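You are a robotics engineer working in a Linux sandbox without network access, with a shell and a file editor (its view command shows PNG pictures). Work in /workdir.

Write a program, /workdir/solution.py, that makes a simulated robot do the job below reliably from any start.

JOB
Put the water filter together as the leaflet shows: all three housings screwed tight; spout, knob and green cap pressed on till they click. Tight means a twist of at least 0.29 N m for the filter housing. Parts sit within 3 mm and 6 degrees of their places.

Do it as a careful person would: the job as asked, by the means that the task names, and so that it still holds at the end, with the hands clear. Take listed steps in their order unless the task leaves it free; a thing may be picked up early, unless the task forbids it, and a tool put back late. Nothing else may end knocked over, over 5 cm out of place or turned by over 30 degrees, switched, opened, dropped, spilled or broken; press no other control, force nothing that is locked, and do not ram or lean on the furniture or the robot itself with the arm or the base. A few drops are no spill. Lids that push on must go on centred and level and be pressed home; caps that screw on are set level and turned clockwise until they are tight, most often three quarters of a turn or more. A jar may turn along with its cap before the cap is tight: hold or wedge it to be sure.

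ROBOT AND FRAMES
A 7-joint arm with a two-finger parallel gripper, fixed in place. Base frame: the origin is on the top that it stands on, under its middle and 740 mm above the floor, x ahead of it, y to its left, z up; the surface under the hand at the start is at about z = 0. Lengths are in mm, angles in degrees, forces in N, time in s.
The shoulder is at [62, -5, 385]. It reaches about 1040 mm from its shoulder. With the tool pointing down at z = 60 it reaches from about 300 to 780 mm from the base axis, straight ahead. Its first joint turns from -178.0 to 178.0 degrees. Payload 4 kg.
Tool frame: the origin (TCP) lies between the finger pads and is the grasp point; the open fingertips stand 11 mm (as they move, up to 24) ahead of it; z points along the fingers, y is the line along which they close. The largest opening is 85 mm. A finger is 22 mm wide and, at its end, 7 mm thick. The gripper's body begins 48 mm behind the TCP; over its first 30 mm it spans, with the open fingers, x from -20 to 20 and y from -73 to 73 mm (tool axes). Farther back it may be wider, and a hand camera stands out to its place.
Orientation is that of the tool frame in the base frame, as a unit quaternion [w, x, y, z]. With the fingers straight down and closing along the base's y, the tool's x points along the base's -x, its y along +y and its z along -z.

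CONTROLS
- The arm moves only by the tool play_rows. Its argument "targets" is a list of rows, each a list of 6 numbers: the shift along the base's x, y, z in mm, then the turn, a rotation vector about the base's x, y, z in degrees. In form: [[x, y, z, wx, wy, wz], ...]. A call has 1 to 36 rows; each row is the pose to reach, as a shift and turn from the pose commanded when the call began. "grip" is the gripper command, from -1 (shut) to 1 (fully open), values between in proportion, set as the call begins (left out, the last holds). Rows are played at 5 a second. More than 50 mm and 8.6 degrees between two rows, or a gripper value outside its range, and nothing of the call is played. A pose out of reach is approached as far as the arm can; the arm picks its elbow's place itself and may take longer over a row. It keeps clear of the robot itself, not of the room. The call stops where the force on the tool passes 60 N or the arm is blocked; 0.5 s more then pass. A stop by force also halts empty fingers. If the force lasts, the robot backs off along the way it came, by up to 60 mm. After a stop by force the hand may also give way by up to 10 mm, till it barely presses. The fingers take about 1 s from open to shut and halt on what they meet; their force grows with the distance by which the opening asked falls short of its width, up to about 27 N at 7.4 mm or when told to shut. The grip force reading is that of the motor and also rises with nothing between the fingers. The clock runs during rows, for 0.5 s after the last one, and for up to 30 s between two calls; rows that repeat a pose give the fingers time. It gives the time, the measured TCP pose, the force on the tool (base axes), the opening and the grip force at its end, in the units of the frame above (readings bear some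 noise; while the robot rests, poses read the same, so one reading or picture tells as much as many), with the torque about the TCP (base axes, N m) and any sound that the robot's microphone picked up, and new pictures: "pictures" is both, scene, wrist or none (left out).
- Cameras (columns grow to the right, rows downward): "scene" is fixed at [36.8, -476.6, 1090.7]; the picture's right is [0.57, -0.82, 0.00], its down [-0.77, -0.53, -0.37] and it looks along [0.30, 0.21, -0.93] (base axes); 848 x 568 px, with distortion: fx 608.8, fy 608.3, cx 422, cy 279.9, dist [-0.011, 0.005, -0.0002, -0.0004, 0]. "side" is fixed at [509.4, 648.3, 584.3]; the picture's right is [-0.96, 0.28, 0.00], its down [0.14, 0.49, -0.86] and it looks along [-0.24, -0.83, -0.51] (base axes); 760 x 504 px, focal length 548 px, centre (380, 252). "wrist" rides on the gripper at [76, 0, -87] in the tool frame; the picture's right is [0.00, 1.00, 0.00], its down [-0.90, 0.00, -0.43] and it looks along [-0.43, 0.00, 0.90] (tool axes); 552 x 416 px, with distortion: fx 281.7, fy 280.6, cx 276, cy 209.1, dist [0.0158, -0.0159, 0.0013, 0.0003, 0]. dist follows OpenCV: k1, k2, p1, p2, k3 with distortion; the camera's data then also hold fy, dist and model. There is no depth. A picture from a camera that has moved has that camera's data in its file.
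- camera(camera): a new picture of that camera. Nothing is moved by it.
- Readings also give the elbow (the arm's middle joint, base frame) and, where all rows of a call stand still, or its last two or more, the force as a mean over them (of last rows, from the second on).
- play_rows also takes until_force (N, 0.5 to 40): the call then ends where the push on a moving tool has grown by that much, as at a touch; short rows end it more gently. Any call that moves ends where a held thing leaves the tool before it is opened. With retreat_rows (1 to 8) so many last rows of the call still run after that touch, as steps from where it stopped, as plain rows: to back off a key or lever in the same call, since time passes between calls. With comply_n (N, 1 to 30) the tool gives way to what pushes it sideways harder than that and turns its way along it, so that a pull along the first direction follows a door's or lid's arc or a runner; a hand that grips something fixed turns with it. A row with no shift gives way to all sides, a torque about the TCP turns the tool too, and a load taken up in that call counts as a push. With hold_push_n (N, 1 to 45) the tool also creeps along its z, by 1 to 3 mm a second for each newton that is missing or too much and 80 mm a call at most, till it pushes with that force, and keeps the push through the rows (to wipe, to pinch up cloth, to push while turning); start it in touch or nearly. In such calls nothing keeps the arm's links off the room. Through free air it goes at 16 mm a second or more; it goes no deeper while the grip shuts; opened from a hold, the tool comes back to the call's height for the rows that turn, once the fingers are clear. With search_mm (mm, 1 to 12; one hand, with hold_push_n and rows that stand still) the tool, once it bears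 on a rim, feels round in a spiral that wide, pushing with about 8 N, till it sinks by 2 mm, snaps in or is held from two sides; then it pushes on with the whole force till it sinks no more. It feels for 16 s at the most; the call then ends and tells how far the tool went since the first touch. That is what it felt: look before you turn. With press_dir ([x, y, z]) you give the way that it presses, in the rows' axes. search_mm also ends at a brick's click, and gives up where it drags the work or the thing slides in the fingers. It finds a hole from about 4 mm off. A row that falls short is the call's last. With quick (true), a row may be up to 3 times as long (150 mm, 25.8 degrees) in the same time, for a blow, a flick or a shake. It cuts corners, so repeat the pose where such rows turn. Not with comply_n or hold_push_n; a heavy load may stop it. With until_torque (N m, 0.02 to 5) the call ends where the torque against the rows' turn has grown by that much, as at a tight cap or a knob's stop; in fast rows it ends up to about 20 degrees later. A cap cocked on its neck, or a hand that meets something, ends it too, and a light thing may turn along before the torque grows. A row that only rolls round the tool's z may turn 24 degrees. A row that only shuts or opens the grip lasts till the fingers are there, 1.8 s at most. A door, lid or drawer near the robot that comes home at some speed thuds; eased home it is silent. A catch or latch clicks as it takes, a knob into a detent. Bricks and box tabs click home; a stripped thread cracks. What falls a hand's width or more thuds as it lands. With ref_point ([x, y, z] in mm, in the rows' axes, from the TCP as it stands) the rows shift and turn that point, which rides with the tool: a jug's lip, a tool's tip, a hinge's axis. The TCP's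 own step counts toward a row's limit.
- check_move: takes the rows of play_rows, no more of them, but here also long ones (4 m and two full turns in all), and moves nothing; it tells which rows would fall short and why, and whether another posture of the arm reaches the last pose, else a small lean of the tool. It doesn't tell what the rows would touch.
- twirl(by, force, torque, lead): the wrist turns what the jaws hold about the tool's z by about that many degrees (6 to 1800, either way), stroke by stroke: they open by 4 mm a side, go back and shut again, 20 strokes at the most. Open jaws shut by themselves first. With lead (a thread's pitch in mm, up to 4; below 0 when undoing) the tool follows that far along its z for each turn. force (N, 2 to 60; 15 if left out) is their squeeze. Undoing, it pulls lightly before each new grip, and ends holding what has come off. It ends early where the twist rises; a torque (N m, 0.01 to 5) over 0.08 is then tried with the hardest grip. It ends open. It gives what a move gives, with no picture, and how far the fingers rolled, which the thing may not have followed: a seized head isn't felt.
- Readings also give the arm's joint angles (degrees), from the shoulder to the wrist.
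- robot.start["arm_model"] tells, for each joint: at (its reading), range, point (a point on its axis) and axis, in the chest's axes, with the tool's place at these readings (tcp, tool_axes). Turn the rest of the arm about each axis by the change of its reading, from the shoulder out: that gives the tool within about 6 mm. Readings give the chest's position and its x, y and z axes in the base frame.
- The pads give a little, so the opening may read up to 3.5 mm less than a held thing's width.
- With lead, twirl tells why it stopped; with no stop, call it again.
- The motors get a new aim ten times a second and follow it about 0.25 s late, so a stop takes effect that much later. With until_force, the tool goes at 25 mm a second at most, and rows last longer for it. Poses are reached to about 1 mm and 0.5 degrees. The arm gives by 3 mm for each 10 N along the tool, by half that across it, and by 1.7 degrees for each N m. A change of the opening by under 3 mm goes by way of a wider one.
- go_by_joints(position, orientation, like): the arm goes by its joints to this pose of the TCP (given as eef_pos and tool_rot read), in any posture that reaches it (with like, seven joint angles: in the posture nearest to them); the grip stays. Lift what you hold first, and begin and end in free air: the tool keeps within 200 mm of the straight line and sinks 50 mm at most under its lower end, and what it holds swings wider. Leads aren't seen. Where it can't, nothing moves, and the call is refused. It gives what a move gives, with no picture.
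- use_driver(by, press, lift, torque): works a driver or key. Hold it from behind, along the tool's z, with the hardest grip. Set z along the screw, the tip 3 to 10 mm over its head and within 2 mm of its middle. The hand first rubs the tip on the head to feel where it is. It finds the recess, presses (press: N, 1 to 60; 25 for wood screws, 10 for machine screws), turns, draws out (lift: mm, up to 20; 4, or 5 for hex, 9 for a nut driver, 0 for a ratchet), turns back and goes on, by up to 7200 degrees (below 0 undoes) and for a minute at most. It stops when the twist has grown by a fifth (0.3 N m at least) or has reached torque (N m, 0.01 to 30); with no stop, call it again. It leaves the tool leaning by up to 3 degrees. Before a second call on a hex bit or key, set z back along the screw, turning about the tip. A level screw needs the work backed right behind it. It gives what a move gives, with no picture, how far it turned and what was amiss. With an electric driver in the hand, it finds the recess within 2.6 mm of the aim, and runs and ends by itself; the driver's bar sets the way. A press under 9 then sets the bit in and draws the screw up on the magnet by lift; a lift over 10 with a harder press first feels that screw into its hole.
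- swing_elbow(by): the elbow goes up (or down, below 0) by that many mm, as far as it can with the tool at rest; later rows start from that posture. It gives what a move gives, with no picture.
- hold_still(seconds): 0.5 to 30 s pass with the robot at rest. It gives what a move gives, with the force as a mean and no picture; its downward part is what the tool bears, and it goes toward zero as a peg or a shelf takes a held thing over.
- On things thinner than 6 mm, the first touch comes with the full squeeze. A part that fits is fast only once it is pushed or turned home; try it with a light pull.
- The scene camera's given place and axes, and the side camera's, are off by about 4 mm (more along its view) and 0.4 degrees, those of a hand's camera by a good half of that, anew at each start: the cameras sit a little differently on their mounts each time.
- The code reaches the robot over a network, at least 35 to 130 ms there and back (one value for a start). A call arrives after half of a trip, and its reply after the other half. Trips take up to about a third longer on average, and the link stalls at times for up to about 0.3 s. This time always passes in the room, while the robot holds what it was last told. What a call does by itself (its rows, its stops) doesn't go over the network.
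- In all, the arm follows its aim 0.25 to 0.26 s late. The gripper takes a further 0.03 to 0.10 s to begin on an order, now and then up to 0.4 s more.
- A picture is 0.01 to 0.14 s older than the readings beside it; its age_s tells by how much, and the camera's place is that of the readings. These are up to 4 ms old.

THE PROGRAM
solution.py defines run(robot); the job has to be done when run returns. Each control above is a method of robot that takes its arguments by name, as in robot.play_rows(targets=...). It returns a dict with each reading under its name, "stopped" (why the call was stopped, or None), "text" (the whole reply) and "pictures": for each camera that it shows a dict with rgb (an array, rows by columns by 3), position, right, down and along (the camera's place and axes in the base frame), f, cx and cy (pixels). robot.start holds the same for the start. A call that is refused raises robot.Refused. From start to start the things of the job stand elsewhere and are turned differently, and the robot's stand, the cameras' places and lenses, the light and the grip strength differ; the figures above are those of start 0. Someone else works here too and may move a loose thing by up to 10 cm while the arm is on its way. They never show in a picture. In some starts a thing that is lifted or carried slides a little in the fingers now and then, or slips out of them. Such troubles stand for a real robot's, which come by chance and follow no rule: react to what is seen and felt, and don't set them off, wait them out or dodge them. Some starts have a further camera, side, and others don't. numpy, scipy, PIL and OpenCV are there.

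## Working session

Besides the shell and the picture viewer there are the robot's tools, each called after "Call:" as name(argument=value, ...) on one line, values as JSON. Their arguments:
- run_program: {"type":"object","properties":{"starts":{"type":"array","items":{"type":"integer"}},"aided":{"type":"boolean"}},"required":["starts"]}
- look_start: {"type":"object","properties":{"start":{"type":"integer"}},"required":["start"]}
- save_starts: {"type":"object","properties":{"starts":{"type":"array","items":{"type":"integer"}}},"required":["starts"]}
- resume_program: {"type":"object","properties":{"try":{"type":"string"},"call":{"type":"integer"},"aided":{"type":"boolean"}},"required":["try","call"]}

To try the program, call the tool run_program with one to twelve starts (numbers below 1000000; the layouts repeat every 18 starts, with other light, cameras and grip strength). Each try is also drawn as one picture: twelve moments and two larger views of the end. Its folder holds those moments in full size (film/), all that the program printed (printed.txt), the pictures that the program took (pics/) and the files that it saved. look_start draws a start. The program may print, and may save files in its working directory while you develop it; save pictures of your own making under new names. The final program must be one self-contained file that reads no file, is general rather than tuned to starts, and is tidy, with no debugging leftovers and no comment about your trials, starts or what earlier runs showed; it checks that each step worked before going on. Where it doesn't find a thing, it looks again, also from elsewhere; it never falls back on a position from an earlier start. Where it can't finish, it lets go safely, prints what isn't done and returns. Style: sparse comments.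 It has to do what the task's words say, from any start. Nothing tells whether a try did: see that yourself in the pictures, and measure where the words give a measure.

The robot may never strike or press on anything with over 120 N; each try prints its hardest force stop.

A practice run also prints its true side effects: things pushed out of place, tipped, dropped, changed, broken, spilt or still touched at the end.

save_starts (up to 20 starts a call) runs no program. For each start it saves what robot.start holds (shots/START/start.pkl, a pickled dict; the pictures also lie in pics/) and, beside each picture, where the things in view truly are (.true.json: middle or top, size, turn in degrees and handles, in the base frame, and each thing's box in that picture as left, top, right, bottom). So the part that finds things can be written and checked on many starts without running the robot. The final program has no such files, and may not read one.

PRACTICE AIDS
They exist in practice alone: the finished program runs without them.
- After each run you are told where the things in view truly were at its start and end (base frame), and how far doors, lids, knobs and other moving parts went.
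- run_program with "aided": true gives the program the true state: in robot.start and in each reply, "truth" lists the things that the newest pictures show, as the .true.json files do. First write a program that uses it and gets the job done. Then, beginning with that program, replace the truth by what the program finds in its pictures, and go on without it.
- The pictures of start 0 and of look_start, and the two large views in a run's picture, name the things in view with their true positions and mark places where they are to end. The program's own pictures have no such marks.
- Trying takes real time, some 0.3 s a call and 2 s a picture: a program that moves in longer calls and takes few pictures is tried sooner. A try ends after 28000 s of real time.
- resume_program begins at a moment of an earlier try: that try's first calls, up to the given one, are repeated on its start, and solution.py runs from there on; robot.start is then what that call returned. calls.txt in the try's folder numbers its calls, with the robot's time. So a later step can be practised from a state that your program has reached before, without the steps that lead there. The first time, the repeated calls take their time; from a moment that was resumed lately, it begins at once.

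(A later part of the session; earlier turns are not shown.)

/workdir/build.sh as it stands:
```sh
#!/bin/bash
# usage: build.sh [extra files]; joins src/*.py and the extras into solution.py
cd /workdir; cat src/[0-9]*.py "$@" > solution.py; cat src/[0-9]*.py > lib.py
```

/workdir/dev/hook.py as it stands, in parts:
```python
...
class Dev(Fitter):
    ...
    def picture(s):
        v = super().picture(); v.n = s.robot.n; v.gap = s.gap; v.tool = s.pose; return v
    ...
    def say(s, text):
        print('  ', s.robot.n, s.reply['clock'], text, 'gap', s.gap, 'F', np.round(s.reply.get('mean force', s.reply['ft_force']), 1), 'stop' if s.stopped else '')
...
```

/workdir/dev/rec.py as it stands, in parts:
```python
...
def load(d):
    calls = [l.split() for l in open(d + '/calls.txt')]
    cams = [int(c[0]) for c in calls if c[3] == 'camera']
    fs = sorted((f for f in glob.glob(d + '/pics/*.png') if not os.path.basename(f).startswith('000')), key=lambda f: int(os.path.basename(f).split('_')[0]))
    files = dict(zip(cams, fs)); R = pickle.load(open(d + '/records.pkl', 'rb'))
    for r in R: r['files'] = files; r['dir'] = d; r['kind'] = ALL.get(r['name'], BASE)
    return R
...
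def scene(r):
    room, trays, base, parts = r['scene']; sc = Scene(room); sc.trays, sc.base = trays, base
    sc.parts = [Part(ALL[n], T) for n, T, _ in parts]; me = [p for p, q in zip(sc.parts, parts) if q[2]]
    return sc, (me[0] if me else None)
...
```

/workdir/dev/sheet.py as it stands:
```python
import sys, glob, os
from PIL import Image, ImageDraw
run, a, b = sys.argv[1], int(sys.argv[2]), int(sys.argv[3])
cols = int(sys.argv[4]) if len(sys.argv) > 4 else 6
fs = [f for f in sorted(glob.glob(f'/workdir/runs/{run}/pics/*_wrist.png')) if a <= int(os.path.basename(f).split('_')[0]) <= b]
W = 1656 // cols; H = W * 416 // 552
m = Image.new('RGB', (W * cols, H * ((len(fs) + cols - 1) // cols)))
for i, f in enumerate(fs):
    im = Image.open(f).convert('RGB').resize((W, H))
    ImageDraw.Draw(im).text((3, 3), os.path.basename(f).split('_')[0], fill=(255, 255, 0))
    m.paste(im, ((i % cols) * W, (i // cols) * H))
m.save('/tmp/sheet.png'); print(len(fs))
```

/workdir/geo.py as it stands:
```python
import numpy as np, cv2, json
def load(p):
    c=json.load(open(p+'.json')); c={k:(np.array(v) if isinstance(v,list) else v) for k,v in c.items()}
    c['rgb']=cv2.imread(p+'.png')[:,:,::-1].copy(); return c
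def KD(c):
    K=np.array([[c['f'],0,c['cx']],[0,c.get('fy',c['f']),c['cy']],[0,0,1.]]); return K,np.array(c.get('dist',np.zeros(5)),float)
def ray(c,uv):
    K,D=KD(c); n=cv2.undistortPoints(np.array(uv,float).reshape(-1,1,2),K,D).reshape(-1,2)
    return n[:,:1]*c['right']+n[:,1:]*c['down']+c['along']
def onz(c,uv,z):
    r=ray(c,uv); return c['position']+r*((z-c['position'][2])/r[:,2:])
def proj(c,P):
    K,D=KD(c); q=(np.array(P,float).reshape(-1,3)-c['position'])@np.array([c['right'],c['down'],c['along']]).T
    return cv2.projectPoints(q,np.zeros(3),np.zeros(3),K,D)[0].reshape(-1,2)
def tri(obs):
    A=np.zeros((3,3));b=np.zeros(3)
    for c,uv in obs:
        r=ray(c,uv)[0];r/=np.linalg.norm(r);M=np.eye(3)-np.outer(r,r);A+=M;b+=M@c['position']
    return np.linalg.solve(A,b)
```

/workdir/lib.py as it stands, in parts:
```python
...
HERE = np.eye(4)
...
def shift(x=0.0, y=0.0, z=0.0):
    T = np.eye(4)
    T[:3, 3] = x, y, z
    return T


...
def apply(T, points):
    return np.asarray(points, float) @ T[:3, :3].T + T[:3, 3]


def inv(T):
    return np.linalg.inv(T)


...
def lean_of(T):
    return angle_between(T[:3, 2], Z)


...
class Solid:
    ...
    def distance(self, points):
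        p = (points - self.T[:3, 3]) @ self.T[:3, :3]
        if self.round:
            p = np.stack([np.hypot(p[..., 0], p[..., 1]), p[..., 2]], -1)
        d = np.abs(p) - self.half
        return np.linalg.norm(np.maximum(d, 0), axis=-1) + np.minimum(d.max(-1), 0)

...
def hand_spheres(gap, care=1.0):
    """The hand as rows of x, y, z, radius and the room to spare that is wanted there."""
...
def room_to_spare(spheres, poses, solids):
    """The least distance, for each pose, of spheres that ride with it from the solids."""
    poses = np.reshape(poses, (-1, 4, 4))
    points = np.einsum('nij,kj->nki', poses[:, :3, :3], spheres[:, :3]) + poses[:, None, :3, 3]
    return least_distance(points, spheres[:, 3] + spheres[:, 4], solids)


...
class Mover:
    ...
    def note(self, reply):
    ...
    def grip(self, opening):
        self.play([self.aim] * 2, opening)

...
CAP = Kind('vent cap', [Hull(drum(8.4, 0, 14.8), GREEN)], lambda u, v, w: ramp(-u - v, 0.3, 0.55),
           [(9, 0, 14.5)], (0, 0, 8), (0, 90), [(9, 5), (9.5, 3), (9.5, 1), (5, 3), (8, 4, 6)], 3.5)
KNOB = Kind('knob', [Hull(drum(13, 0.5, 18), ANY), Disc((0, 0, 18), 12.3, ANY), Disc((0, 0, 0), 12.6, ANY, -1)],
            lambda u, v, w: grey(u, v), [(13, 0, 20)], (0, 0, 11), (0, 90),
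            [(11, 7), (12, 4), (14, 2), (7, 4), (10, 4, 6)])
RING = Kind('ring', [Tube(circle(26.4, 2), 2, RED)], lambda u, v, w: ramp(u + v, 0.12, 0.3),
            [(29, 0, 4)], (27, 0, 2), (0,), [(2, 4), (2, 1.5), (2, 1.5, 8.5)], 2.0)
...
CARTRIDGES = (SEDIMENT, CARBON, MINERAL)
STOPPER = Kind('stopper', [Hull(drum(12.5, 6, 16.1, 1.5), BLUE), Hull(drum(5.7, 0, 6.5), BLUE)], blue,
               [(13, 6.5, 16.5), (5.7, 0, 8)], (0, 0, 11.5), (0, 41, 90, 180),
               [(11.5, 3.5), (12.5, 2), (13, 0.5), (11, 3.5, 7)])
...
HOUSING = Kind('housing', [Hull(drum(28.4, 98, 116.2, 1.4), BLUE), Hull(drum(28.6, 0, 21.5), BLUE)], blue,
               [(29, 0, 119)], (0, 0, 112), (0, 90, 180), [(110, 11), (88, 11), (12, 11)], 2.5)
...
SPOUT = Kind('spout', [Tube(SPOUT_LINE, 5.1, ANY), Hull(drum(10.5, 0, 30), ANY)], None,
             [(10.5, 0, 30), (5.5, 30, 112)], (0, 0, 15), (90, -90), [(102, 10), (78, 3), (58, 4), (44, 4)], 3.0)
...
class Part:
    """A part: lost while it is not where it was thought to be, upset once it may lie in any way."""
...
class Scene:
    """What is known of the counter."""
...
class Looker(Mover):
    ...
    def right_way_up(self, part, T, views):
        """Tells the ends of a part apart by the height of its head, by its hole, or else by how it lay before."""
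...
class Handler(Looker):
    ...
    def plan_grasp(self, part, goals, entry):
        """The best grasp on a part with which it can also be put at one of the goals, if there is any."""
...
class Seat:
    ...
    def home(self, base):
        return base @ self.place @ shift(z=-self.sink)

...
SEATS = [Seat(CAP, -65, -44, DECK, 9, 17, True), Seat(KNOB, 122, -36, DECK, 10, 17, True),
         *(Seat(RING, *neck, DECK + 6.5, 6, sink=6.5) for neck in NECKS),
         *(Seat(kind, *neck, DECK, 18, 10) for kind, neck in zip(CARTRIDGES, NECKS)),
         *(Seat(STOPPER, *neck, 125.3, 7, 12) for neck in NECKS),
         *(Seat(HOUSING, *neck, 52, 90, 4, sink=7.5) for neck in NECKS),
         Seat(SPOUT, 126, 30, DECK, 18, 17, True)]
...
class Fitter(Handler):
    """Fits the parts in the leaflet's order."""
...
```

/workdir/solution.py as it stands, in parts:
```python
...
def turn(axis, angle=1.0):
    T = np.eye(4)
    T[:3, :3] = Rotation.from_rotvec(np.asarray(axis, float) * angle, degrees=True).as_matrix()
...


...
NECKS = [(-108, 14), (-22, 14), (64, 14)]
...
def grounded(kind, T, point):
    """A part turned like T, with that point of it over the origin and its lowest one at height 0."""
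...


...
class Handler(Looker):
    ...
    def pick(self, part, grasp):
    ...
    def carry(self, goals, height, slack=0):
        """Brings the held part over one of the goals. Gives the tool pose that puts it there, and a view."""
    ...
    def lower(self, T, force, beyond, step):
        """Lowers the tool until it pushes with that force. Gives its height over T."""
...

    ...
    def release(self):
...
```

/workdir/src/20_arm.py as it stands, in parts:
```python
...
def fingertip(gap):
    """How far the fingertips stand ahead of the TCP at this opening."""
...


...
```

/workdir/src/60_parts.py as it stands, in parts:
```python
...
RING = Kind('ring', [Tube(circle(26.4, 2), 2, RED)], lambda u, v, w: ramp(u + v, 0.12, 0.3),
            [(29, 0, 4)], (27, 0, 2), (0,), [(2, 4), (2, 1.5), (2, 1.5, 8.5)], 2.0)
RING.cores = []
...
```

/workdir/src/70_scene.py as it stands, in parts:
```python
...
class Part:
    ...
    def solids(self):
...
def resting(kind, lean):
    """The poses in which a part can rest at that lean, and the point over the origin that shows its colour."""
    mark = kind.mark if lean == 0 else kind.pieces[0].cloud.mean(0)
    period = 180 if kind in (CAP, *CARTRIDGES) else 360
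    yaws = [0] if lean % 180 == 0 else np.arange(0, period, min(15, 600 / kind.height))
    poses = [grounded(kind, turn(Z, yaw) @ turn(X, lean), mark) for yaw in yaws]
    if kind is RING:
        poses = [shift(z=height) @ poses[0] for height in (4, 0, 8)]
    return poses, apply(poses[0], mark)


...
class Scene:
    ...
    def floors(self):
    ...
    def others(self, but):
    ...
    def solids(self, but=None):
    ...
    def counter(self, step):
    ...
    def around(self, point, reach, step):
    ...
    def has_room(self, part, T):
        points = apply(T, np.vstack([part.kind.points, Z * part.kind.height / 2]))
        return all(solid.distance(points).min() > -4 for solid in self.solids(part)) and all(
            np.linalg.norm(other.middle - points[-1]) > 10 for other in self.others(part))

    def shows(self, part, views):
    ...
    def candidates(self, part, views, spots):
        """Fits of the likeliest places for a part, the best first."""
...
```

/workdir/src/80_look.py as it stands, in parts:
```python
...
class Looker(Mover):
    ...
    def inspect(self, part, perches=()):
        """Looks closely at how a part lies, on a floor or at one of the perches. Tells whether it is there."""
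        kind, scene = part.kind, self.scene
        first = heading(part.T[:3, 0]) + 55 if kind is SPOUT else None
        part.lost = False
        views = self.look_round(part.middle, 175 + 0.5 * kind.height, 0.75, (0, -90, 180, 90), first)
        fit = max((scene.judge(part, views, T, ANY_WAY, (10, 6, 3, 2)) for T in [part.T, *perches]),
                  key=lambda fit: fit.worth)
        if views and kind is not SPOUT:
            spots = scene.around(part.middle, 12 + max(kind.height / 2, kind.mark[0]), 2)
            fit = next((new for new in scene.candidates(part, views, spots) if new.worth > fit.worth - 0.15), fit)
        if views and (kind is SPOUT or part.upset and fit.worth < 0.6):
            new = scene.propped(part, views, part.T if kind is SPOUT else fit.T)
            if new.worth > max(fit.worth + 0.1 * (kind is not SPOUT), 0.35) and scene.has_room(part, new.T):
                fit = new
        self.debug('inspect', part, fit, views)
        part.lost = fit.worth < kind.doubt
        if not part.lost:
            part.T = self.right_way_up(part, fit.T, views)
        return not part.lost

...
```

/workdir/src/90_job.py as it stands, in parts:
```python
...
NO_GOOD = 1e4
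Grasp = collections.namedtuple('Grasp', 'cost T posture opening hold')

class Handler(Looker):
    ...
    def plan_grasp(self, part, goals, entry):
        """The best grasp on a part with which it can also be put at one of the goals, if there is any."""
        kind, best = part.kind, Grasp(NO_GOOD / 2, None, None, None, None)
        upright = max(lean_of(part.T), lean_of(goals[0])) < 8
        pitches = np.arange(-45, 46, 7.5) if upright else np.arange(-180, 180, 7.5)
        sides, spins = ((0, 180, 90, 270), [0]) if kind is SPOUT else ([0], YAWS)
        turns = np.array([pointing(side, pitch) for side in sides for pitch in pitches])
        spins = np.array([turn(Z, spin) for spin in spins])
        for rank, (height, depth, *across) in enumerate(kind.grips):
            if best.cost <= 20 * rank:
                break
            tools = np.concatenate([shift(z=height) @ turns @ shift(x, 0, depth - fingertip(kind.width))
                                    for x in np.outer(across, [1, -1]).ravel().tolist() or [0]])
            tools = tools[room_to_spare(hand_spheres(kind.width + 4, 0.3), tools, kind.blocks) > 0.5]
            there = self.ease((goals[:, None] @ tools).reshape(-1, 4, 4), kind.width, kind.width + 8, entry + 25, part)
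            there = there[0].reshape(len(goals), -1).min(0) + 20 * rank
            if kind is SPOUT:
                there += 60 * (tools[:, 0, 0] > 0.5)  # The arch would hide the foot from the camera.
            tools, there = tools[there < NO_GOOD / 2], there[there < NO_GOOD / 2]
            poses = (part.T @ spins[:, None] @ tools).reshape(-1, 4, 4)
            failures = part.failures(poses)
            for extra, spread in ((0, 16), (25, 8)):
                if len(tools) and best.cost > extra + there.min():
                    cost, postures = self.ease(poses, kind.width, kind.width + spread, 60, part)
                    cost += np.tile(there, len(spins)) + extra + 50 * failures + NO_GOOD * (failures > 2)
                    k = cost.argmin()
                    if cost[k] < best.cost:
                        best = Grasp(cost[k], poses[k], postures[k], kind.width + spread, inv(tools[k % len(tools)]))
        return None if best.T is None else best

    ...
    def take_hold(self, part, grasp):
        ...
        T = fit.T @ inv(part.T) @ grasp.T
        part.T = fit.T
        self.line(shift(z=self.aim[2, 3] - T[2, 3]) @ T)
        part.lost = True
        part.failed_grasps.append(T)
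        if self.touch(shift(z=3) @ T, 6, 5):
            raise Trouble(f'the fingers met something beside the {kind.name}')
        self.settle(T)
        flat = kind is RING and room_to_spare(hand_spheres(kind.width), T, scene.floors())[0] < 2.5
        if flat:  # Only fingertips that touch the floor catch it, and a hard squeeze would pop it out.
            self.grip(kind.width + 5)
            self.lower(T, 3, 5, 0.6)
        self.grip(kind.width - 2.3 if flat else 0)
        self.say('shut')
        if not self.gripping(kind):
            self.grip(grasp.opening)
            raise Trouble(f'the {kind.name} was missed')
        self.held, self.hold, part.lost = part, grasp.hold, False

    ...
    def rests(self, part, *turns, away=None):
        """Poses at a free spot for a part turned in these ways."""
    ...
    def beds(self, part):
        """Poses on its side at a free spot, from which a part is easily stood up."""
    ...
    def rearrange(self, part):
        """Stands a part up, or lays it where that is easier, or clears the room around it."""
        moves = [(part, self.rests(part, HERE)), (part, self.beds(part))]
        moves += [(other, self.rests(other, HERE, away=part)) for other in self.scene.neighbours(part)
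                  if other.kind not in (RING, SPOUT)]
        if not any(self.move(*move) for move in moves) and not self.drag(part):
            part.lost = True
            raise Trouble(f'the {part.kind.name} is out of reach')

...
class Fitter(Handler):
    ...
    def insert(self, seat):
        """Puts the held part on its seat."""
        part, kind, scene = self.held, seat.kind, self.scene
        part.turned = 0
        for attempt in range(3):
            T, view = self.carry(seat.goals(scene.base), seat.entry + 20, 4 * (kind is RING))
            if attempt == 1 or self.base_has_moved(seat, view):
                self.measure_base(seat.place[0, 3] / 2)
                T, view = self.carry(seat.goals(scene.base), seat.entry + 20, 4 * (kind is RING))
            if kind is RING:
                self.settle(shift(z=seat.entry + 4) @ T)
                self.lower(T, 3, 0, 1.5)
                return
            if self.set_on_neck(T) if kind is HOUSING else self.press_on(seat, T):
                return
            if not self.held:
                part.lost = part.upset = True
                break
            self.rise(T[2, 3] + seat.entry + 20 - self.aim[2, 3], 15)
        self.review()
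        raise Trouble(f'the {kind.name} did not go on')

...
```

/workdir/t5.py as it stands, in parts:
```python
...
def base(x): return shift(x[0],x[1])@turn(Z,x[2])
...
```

```bash
cd /workdir && ls runs/049_start10806; cp runs/049_start10806/state.pkl /workdir/state10806.pkl; cat dev/util.py | head -40
cat > dev/back.py <<'EOF'

KINDS = {k.name: k for k in (CAP, KNOB, RING, *CARTRIDGES, STOPPER, HOUSING, SPOUT)}
def restore(s, path, done):
    st = pickle.load(open(path, 'rb'))
    s.mount, s.offsets, s.bias = st['mount'], st['offsets'], st['bias']
    sc = s.scene = Scene(st['room']); sc.trays, sc.base, sc.stand = st['trays'], st['base'], st['stand']
    sc.parts = [Part(KINDS[n], T, lost) for n, T, lost in st['parts']]
    for seat in SEATS[:done]:
        p = next(p for p in sc.parts if p.kind is seat.kind and not p.seat); p.seat, p.T = seat, seat.home(sc.base)
    return next(p for p in sc.parts if p.kind is SEATS[done].kind and not p.seat)
EOF
cat > dev/peek.py <<'EOF'

class Test(Dev):
    def work(s):
        def show():
            print(s.reply['clock'], 'gap', s.gap, s.reply['grasp_force'], 'tool', np.round(s.pose[:3], 2).tolist(), [t for t in s.robot.truth if 'ring' in t['name'] and t['centre'][1] > 380])
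        show()
        for k in range(3):
            s.picture(); s.note(s.robot.hold_still(seconds=1)); show()
        raise KeyError('seen')
EOF
./build.sh dev/hook.py dev/peek.py
```

```text
calls.txt
film
film.png
log.txt
pics
printed.txt
solution.py
state.pkl
import sys; sys.path.insert(0,'/workdir')
from lib import *
import geo, glob, json
CAM = shift(76, 0, -87); CAM[:3, :3] = Rotation.from_matrix(np.transpose([[0,1,0],[-.9026,0,-.4305],[-.4305,0,.9026]])).as_matrix()
def V(f, gap=85, pose=None):
    v = View(geo.load(f[:-4] if f.endswith('.png') else f))
    if 'wrist' in f:
        v.tool = v.T @ inv(CAM) if pose is None else np.array(pose)
        v.hand = hand_solids(v.tool, gap)
    return v
def canvas(view, scale=2, gamma=.7):
    return cv2.resize((255*np.clip(view.rgb[:,:,::-1]/255,0,1)**gamma).astype(np.uint8),None,fx=scale,fy=scale,interpolation=cv2.INTER_CUBIC)
def draw(view, pts, col=(0,255,255), im=None, scale=2, r=12):
    if im is None: im=canvas(view, scale)
    for p in pts:
        if np.isfinite(p).all() and np.abs(p).max()<5000: cv2.circle(im,tuple(np.round(((p+.5)*scale-.5)*16).astype(int).tolist()),r,col,-1,cv2.LINE_AA,4)
    return im
def overlay(view, shape, T, scale=2, im=None, solids=(), col=(0,255,255)):
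    if im is None: im=canvas(view, scale)
    for k,P,n,c in shape.outlines(view,T,solids):
        draw(view,view.project(apply(T,P)),col,im,scale)
    return im
def crop(im, view, P, size, scale):
    c=((view.project(np.array(P,float))+.5)*scale).astype(int); im=cv2.copyMakeBorder(im,size,size,size,size,0); c=np.clip(c,0,np.array(im.shape[1::-1])-2*size)+size
    return im[c[1]-size//2:c[1]+size//2,c[0]-size//2:c[0]+size//2].copy()
def label(im, text):
    cv2.putText(im,str(text),(4,15),0,.45,(0,0,0),3); cv2.putText(im,str(text),(4,15),0,.45,(0,255,255),1); return im
def tile(ims,cols,out='/workdir/pics/a.png'):
    h=max(i.shape[0] for i in ims);w=max(i.shape[1] for i in ims)
    ims=[cv2.copyMakeBorder(i,0,h-i.shape[0],0,w-i.shape[1],0) for i in ims]
    while len(ims)%cols: ims.append(ims[0]*0)
    cv2.imwrite(out,np.vstack([np.hstack(ims[i:i+cols]) for i in range(0,len(ims),cols)]))
```

Call:
resume_program(try="048_start10806", call=187, aided=true)

```text
start 10806: the program ran to its end; ended at 463 s after 6 calls; force stops 0; side effects: none; picture: runs/050_start10806/film.png
truly, at the start (base frame, mm): water filter base middle [277.0, 265.0, 29.0], turned 90.0 degrees; sealing ring middle [219.0, 676.0, 14.0], turned -90.0 degrees; sediment cartridge middle [390.0, 519.0, 50.0], turned -171.0 degrees; cartridge stopper middle [534.0, 634.0, 8.0], turned 105.0 degrees; sealing ring middle [219.0, 595.0, 14.0], turned -90.0 degrees; carbon cartridge middle [426.0, 281.0, 46.0], turned 163.0 degrees; cartridge stopper middle [375.0, 628.0, 12.0], turned 34.0 degrees; sealing ring middle [219.0, 514.0, 14.0], turned -90.0 degrees; mineral cartridge middle [13.0, 666.0, 46.0], turned 7.0 degrees; cartridge stopper middle [434.0, 578.0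, 12.0], turned -71.0 degrees; filter housing middle [411.0, -25.0, 64.0], turned -171.0 degrees; filter housing middle [223.0, -172.0, 64.0], turned -102.0 degrees; filter housing middle [263.0, -255.0, 60.0], turned -11.0 degrees; filter spout middle [321.0, -79.0, 74.0], turned -88.0 degrees; flow knob middle [399.0, 81.0, 10.0], turned 175.0 degrees; vent cap middle [431.0, -132.0, 11.0], turned 44.0 degrees
truly, at the end (base frame, mm): water filter base middle [277.0, 265.0, 29.0], turned 90.0 degrees; sealing ring middle [272.0, 243.0, 42.0], turned 89.0 degrees; sediment cartridge middle [391.0, 520.0, 50.0], turned -171.0 degrees; cartridge stopper middle [534.0, 634.0, 8.0], turned 105.0 degrees; sealing ring middle [271.0, 157.0, 42.0], turned -138.0 degrees; carbon cartridge middle [426.0, 281.0, 46.0], turned 163.0 degrees; cartridge stopper middle [376.0, 629.0, 12.0], turned 34.0 degrees; sealing ring middle [315.0, 387.0, 42.0], turned -79.0 degrees; mineral cartridge middle [13.0, 666.0, 46.0], turned 7.0 degrees; cartridge stopper middle [435.0, 579.0, 12.0], turned -70.0 degrees; filter housing middle [411.0, -25.0, 64.0], turned -171.0 degrees; filter housing middle [223.0, -172.0, 64.0], turned -102.0 degrees; filter housing middle [263.0, -255.0, 60.0], turned -11.0 degrees; filter spout middle [321.0, -79.0, 74.0], turned -88.0 degrees; flow knob middle [324.0, 387.0, 51.0], turned -115.0 degrees; vent cap middle [330.0, 200.0, 47.0], turned 149.0 degrees
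FAIL KeyError('seen') 6 calls; 0 troubles
```

```bash
cd /workdir; cut -c1-420 runs/050_start10806/log.txt; ls runs/050_start10806/pics | grep png | tail -4; python3 dev/sheet.py 050_start10806 217 400 4
```

```text
457.9 gap 0.0 22.3 tool [[0.23, 0.97, 0.0, 330.7], [0.93, -0.22, 0.3, 455.8], [0.29, -0.07, -0.95, 43.4]] [{'name': 'sealing ring', 'centre': [315.0, 387.0, 42.0], 'size': [58.0, 58.0, 4.0], 'yaw': -79.0, 'tilt': 180, 'foot_top_z': [40.0, 44.0]}]
459.6 gap 0.0 22.5 tool [[0.23, 0.97, 0.0, 330.08], [0.93, -0.22, 0.29, 453.7], [0.29, -0.07, -0.96, 42.14]] [{'name': 'sealing ring', 'centre': [315.0, 387.0, 42.0], 'size': [58.0, 58.0, 4.0], 'yaw': -79.0, 'tilt': 180, 'foot_top_z': [40.0, 44.0]}]
461.1 gap 0.0 22.1 tool [[0.23, 0.97, 0.0, 329.89], [0.93, -0.22, 0.29, 453.81], [0.29, -0.07, -0.96, 42.17]] [{'name': 'sealing ring', 'centre': [315.0, 387.0, 42.0], 'size': [58.0, 58.0, 4.0], 'yaw': -79.0, 'tilt': 180, 'foot_top_z': [40.0, 44.0]}]
462.8 gap 0.0 22.1 tool [[0.23, 0.97, 0.0, 329.71], [0.93, -0.22, 0.29, 453.92], [0.29, -0.07, -0.96, 42.19]] [{'name': 'sealing ring', 'centre': [315.0, 387.0, 42.0], 'size': [58.0, 58.0, 4.0], 'yaw': -79.0, 'tilt': 180, 'foot_top_z': [40.0, 44.0]}]
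Traceback (most recent call last):
  File "solution.py", line 1884, in run
    real_run(spy)
    ~~~~~~~~^^^^^
  File "solution.py", line 1829, in run
    fitter.work()
    ~~~~~~~~~~~^^
  File "solution.py", line 1897, in work
    raise KeyError('seen')
KeyError: 'seen'
FAIL KeyError('seen')
223_wrist.png
226_wrist.png
228_wrist.png
3
```

View /tmp/sheet.png

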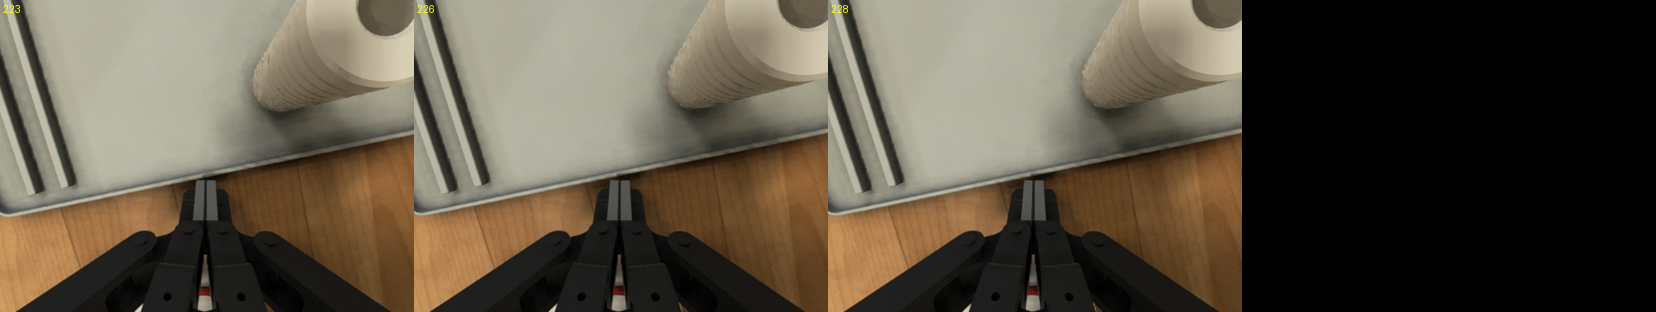

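```bash
cd /workdir && python3 - <<'EOF'
import re
def sub(f, a, b):
    s = open(f).read(); assert s.count(a) == 1, (f, a, s.count(a)); open(f, 'w').write(s.replace(a, b))
sub('src/60_parts.py', "[(29, 0, 4)], (27, 0, 2), (0,), [(2, 4)", "[(29, 0, 4)], (0, 27, 2), (0, 25, 55, 78), [(2, 4)")
sub('src/70_scene.py', "mark = kind.mark if lean == 0 else kind.pieces[0].cloud.mean(0)", "mark = kind.mark if lean == 0 or kind is RING else kind.pieces[0].cloud.mean(0)")
sub('src/70_scene.py', "    if kind is RING:\n        poses = [shift(z=height)", "    if kind is RING and lean == 0:\n        poses = [shift(z=height)")
sub('src/70_scene.py', """        points = apply(T, np.vstack([part.kind.points, Z * part.kind.height / 2]))
        return all(solid.distance(points).min() > -4 for solid in self.solids(part)) and all(
            np.linalg.norm(other.middle - points[-1]) > 10 for other in self.others(part))
""", """        hollow, middle = part.kind is RING, apply(T, Z * part.kind.height / 2)
        points = np.vstack([apply(T, part.kind.points)] + ([] if hollow else [middle]))
        return all(solid.distance(points).min() > -4 for solid in self.solids(part)) and all(
            np.linalg.norm(other.middle - middle) > 10 for other in self.others(part) if other.kind is RING or not hollow)
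""")
sub('src/80_look.py', "kind.mark[0]), 2)", "*kind.mark[:2]), 2)")
sub('src/90_job.py', "'cost T posture opening hold')", "'cost T posture opening hold firm')")
sub('src/90_job.py', "Grasp(NO_GOOD / 2, None, None, None, None)", "Grasp(NO_GOOD / 2, *[None] * 5)")
sub('src/90_job.py', "kind.width + spread, inv(tools[k % len(tools)]))", "kind.width + spread, inv(tools[k % len(tools)]),\n                                     firm=kind is not RING or rank == 0)")
sub('src/90_job.py', """        flat = kind is RING and room_to_spare(hand_spheres(kind.width), T, scene.floors())[0] < 2.5
        if flat:  # Only fingertips that touch the floor catch it, and a hard squeeze would pop it out.
""", """        flat = kind is RING and room_to_spare(hand_spheres(kind.width), T, scene.floors())[0] < 2.5
        if flat:  # Only fingertips that touch the floor catch it.
""")
sub('src/90_job.py', "        self.grip(kind.width - 2.3 if flat else 0)\n        self.say('shut')", "        self.grip(0 if grasp.firm and not flat else kind.width - 2.3)  # A hard squeeze pops a ring off the fingertips.\n        self.say(f'shut firm {grasp.firm} flat {flat} hold {np.round(grasp.hold[:3, 3], 1)} tilt {180 - lean_of(T):.0f} cost {grasp.cost:.0f}')")
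sub('src/90_job.py', "moves = [(part, self.rests(part, HERE)), (part, self.beds(part))]", "moves = [(part, self.rests(part, HERE))] + ([] if part.kind is RING else [(part, self.beds(part))])")
EOF
./build.sh; cat > /tmp/t1.py <<'EOF'
import sys; sys.path.insert(0, '/workdir')
from dev.util import *
import pickle, time
exec(open('/workdir/dev/back.py').read())
class S: pass
s = S(); part = restore(s, '/workdir/state10806.pkl', 4); sc = s.scene
part.lost = part.upset = True
def W(n):
    v = V(f'/workdir/runs/048_start10806/pics/{n}_wrist.png'); v.T = v.T @ s.mount; return v
print(np.round(s.bias, 1))
for ns, c, reach, step in (([234, 236], (330, 455, 0), 130, 3), ([234, 236, 250, 252, 255], (330, 455, 0), 300, 3), ([238, 241, 244, 248], (363, 505, 0), 39, 2),
                     ([120, 122], (300, 480, 0), 130, 3), ([204, 206, 208, 213], (330, 458, 0), 39, 2),
                     ([234, 236, 250, 252, 255, 269, 271, 273, 275, 277, 279, 282, 285, 288, 293], None, None, 3.5)):
    views = [W(n) for n in ns]; t0 = time.time()
    fits = sc.candidates(part, views, sc.around(np.array(c, float), reach, step) if reach else sc.counter(step))
    print(ns, round(time.time() - t0, 1))
    for f in fits[:3]: print('   ', np.round(apply(f.T, 2 * Z), 1), round(lean_of(f.T)), round(f.score, 2), round(f.worth, 2))
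EOF
python3 /tmp/t1.py
```

```text
[0.2 0.6 0.1]
[234, 236] 0.6
    [362.9 504.4  32.3] 79 0.97 0.8
    [362.7 503.3  32.6] 79 0.96 0.8
    [360.7 492.   33. ] 79 0.55 0.32
[234, 236, 250, 252, 255] 6.7
    [362.8 503.4  33.7] 79 0.9 0.77
    [362.8 503.4  33.7] 79 0.9 0.76
[238, 241, 244, 248] 1.9
    [362.8 504.4  32.9] 80 0.75 0.67
    [363.1 504.   32.4] 79 0.74 0.67
    [362.4 504.5  33.2] 79 0.69 0.62
[120, 122] 2.2
    [307.  460.4  11.5] 16 0.99 0.9
    [307.2 460.1  12.7] 19 0.99 0.9
    [307.1 460.3  12.1] 16 0.99 0.9
[204, 206, 208, 213] 2.3
    [330.4 458.5  11.1] 17 0.89 0.85
    [330.3 458.4  10.9] 17 0.88 0.84
    [330.3 458.3  10.9] 18 0.88 0.84
[234, 236, 250, 252, 255, 269, 271, 273, 275, 277, 279, 282, 285, 288, 293] 21.0
    [362.9 503.4  33.2] 79 0.89 0.78
    [362.9 503.3  33.2] 79 0.88 0.78
    [362.9 503.4  33.2] 79 0.89 0.78
```

```bash
cd /workdir && cat > /tmp/t2.py <<'EOF'
import sys; sys.path.insert(0, '/workdir')
from dev.util import *
import pickle, time
exec(open('/workdir/dev/back.py').read())
class Fake:
    start = pickle.load(open('/workdir/shots/6/start.pkl', 'rb'))
s = Fitter(Fake()); part = restore(s, '/workdir/state10806.pkl', 4); sc = s.scene
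part.lost = part.upset = True
def W(n):
    v = V(f'/workdir/runs/048_start10806/pics/{n}_wrist.png'); v.T = v.T @ s.mount; return v
for ns, c in (([238, 241, 244, 248], (363, 505, 0)), ([125, 128, 131, 133], (307, 460, 0)), ([204, 206, 208, 213], (330, 458, 0))):
    views = [W(n) for n in ns]
    f = sc.candidates(part, views, sc.around(np.array(c, float), 39, 2))[0]
    part.T = s.right_way_up(part, f.T, views); part.lost = False
    print(np.round(part.middle, 1), round(lean_of(part.T)), 'in tray frame', np.round(apply(inv(sc.trays[0]), part.middle), 1))
    for name, goals, entry in (('seat', SEATS[4].goals(sc.base), 6), ('rest', s.rests(part, HERE), 15)):
        g = s.plan_grasp(part, goals, entry)
        print('   ', name, g and (round(g.cost), g.firm, np.round(g.hold[:3, 3], 1), round(fingertip(RING.width), 1), 'tilt', round(180 - lean_of(g.T)), 'y', np.round(g.T[:3, 1], 2), g.opening))
EOF
python3 /tmp/t2.py; cat src/20_arm.py | sed -n 95,177p
```

```text
[362.8 504.4  32.9] 80 in tray frame [ 39.2 -90.4  32.9]
    seat (111, False, array([-1. ,  0. , 19.5]), np.float64(19.3), 'tilt', 50, 'y', array([0.21, 0.98, 0.03]), 74)
    rest (126, False, array([-9.7,  0. , 19.4]), np.float64(19.3), 'tilt', 42, 'y', array([0.21, 0.98, 0.03]), 74)
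[307.1 460.6  11.2] 19 in tray frame [ -16.6 -134.    11.2]
    seat (68, False, array([ 8.8,  0. , 19.8]), np.float64(19.3), 'tilt', 11, 'y', array([ 1.  , -0.03, -0.01]), 74)
    rest (65, False, array([ 8.8,  0. , 19.8]), np.float64(19.3), 'tilt', 11, 'y', array([ 1.  , -0.03, -0.01]), 74)
[330.4 458.5  11.1] 17 in tray frame [   6.6 -136.2   11.1]
    seat (60, False, array([ 0. ,  0. , 19.8]), np.float64(19.3), 'tilt', 17, 'y', array([1.  , 0.01, 0.  ]), 74)
    rest (57, False, array([ 0. ,  0. , 19.8]), np.float64(19.3), 'tilt', 17, 'y', array([1.  , 0.01, 0.  ]), 74)
    middle = points.mean(1)
    reach = (np.linalg.norm(points - middle[:, None], axis=-1) + radii).max(1)
    for solid in solids:
        near = solid.distance(middle) - reach < least
        if near.any():
            least[near] = np.minimum(least[near], (solid.distance(points[near]) - radii).min(1))
    return least


class Arm:
    """Kinematics, for many postures at once."""
    SPARE = np.array([10, 10, 10, 1.5, 10, 8, 22])

    def __init__(self, start):
        model = start['arm_model']
        chest = shift(*start['chest position'])
        chest[:3, :3] = np.transpose(start['chest axes'])
        self.at = np.array(model['at'])
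        self.low, self.high = np.transpose(model['range']) + [self.SPARE, -self.SPARE]
        self.points = apply(chest, model['point'])
        self.axes = unit(np.array(model['axis']) @ chest[:3, :3].T)
        tool = shift(*model['tcp'])
        tool[:3, :3] = Rotation.from_matrix(np.transpose(model['tool_axes'])).as_matrix()
        self.tool = chest @ tool
        self.foot = np.append(self.points[0, :2], self.points[1, 2])
        self.upper, self.fore = np.linalg.norm(self.points[[3, 5]] - self.points[[1, 3]], axis=1)
        self.hand = np.linalg.norm(self.tool[:3, 3] - self.points[5])

    def forward(self, q):
        """Tool poses, and the joints' points and axes."""
        q = np.radians(np.atleast_2d(q) - self.at)
        R, t = np.tile(np.eye(3), (len(q), 1, 1)), np.zeros((len(q), 3))
        points, axes = [], []
        for k, (point, axis) in enumerate(zip(self.points, self.axes)):
            points.append(R @ point + t)
            axes.append(R @ axis)
            K = np.cross(np.eye(3), axis)
            R = R @ (np.eye(3) + np.sin(q[:, k, None, None]) * K + (1 - np.cos(q[:, k, None, None])) * (K @ K))
            t = points[-1] - R @ point
        T = np.tile(np.eye(4), (len(q), 1, 1))
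        T[:, :3, :3], T[:, :3, 3] = R @ self.tool[:3, :3], R @ self.tool[:3, 3] + t
        return T, np.stack(points, 1), np.stack(axes, 1)

    def elbow_up(self, T):
        """Postures near those that reach the poses with the elbow straight up."""
        wrist = T[:, :3, 3] - self.hand * T[:, :3, 2] - self.foot
        a, b = self.upper, self.fore
        d = np.clip(np.linalg.norm(wrist, axis=1), a - b + 1, a + b - 1)
        q = np.zeros((len(T), 7))
        q[:, 0] = np.arctan2(wrist[:, 1], wrist[:, 0])
        q[:, 1] = np.arctan2(np.hypot(wrist[:, 0], wrist[:, 1]), wrist[:, 2]) \
            - np.arccos((a * a + d * d - b * b) / (2 * a * d))
        q[:, 3] = np.pi - np.arccos((a * a + b * b - d * d) / (2 * a * b))
        forearm = Rotation.from_euler('ZY', np.c_[q[:, 0], q[:, 1] + q[:, 3]]).as_matrix()
        local = forearm.transpose(0, 2, 1) @ T[:, :3, :3]
        q[:, 5] = np.arctan2(local[:, 0, 2], local[:, 2, 2])
        roll = Rotation.from_euler('y', -q[:, 5]).as_matrix() @ local
        q[:, 6] = np.arctan2(roll[:, 1, 0], -roll[:, 0, 0])
        return np.degrees(q)

    def solve(self, T, seed=None):
        """Joint angles for the poses, and how many degrees they keep from their ends (below 0: no good)."""
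        T = np.reshape(T, (-1, 4, 4))
        q = self.elbow_up(T) if seed is None else np.array(np.broadcast_to(seed, (len(T), 7)), float)
        for _ in range(9):
            now, points, axes = self.forward(q)
            error = np.c_[(T[:, :3, 3] - now[:, :3, 3]) / 300,
                          np.cross(now[:, :3, :3], T[:, :3, :3], axis=1).sum(2) / 2]
            J = np.concatenate([np.cross(axes, now[:, None, :3, 3] - points) / 300, axes], 2)
            step = J @ np.linalg.solve(J.transpose(0, 2, 1) @ J + 2e-3 * np.eye(6), error[..., None])
            q += np.degrees(np.clip(step[..., 0], -0.4, 0.4))
        if seed is None:
            q = wrap(q)
        spare = np.minimum(q - self.low, self.high - q).min(1)
        return q, np.where((np.linalg.norm(error, axis=1) < 0.006) & (q[:, 3] > 14), spare, -99)

    def room(self, q, solids):
        """Room to spare for the links."""
        _, points, _ = self.forward(q)
        shoulder, elbow, wrist = points[:, 1], points[:, 3], points[:, 5]
        chain = [shoulder + (elbow - shoulder) * s for s in (0.5, 0.75, 1)]
        chain += [elbow + (wrist - elbow) * s for s in (0.25, 0.5, 0.75, 1)]
        return least_distance(np.stack(chain, 1), np.array([70, 75, 85, 70, 60, 60, 68]), solids)
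```

```bash
cd /workdir && cat > dev/rings.py <<'EOF'

class Test(Dev):
    """puts each ring in an awkward place before it is fitted"""
    staged = set()
    def open_seats(s):
        return [t for t in super().open_seats() if t.kind is RING]
    def scenario(s, k, rng):
        sc = s.scene
        def leaning(T, lean, off):
            G = grounded(RING, turn(X, lean), Z * 2)
            return [T @ shift(y=-off - 26.4 * np.cos(np.radians(lean))) @ G @ turn(Z, a) for a in (90, -90)]
        def level(P): return [shift(*P) @ turn(Z, a) for a in range(0, 360, 30)]
        if k in (0, 5):
            return 'rim', level(apply(sc.trays[0], (rng.uniform(-40, 90), -124 + rng.choice([-1, 1]) * rng.uniform(4, 20), 17)))
        if k == 1:
            return 'cartridge', [G for p in sc.parts if p.kind in CARTRIDGES and not p.lost for a in range(0, 360, 30)
                                 for G in leaning(shift(*p.T[:3, 3]) @ turn(Z, a) @ shift(rng.uniform(-10, 10)), 74, 24)]
        if k == 2:
            return 'base side', [G for x in (-60, 0, 60, 110) for a in (0, 180) for G in leaning(sc.base @ turn(Z, a) @ shift(x), 68, 65 + 10)]
        if k == 3:
            a = rng.uniform(0, 6.28); r = rng.uniform(14, 45); n = NECKS[2]
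            return 'neck', level(apply(sc.base, (n[0] + r * np.cos(a), n[1] + r * np.sin(a), 64)))
        return 'rails', level(apply(sc.trays[0], (-92 + rng.uniform(8, 24), rng.uniform(-70, -40), 17)))
    def advance(s, seat):
        rings = [p for p in s.scene.parts if p.kind is RING and not p.seat]
        if seat in s.staged or any(p.lost or p.upset for p in rings) or any(p.lost for p in s.scene.parts):
            return super().advance(seat)
        s.staged.add(seat)
        seed = int(abs(s.scene.base[0, 3]) * 7 + abs(s.scene.base[1, 3])); rng = np.random.default_rng(seed + len(s.staged))
        k = [(0, 1, 3), (5, 2, 4), (1, 0, 2)][seed % 3][len(s.staged) - 1]
        name, goals = s.scenario(k, rng); goals = np.array(goals); part = rings[0]
        grasp = s.plan_grasp(part, shift(z=3) @ goals, 15)
        print('STAGE', name, bool(grasp))
        if not grasp: return
        s.pick(part, grasp)
        T, _ = s.carry(goals, 38, 3)
        s.lower(T, 3, 4 * (k in (1, 2)), 2); s.release(); s.picture()
        c = part.middle; t = min((t for t in s.robot.truth if 'ring' in t['name']), key=lambda t: np.linalg.norm(t['centre'] - c))
        print('STAGED', name, s.robot.n, t['centre'], 'tilt', t['tilt'])
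        part.lost = part.upset = True
    def finish(s, part, seat):
        super().finish(part, seat); print('DONE ring', s.robot.n)
    def review(s): pass
EOF
./build.sh dev/hook.py dev/rings.py; python3 -m py_compile solution.py
```

```text
(no output)
```

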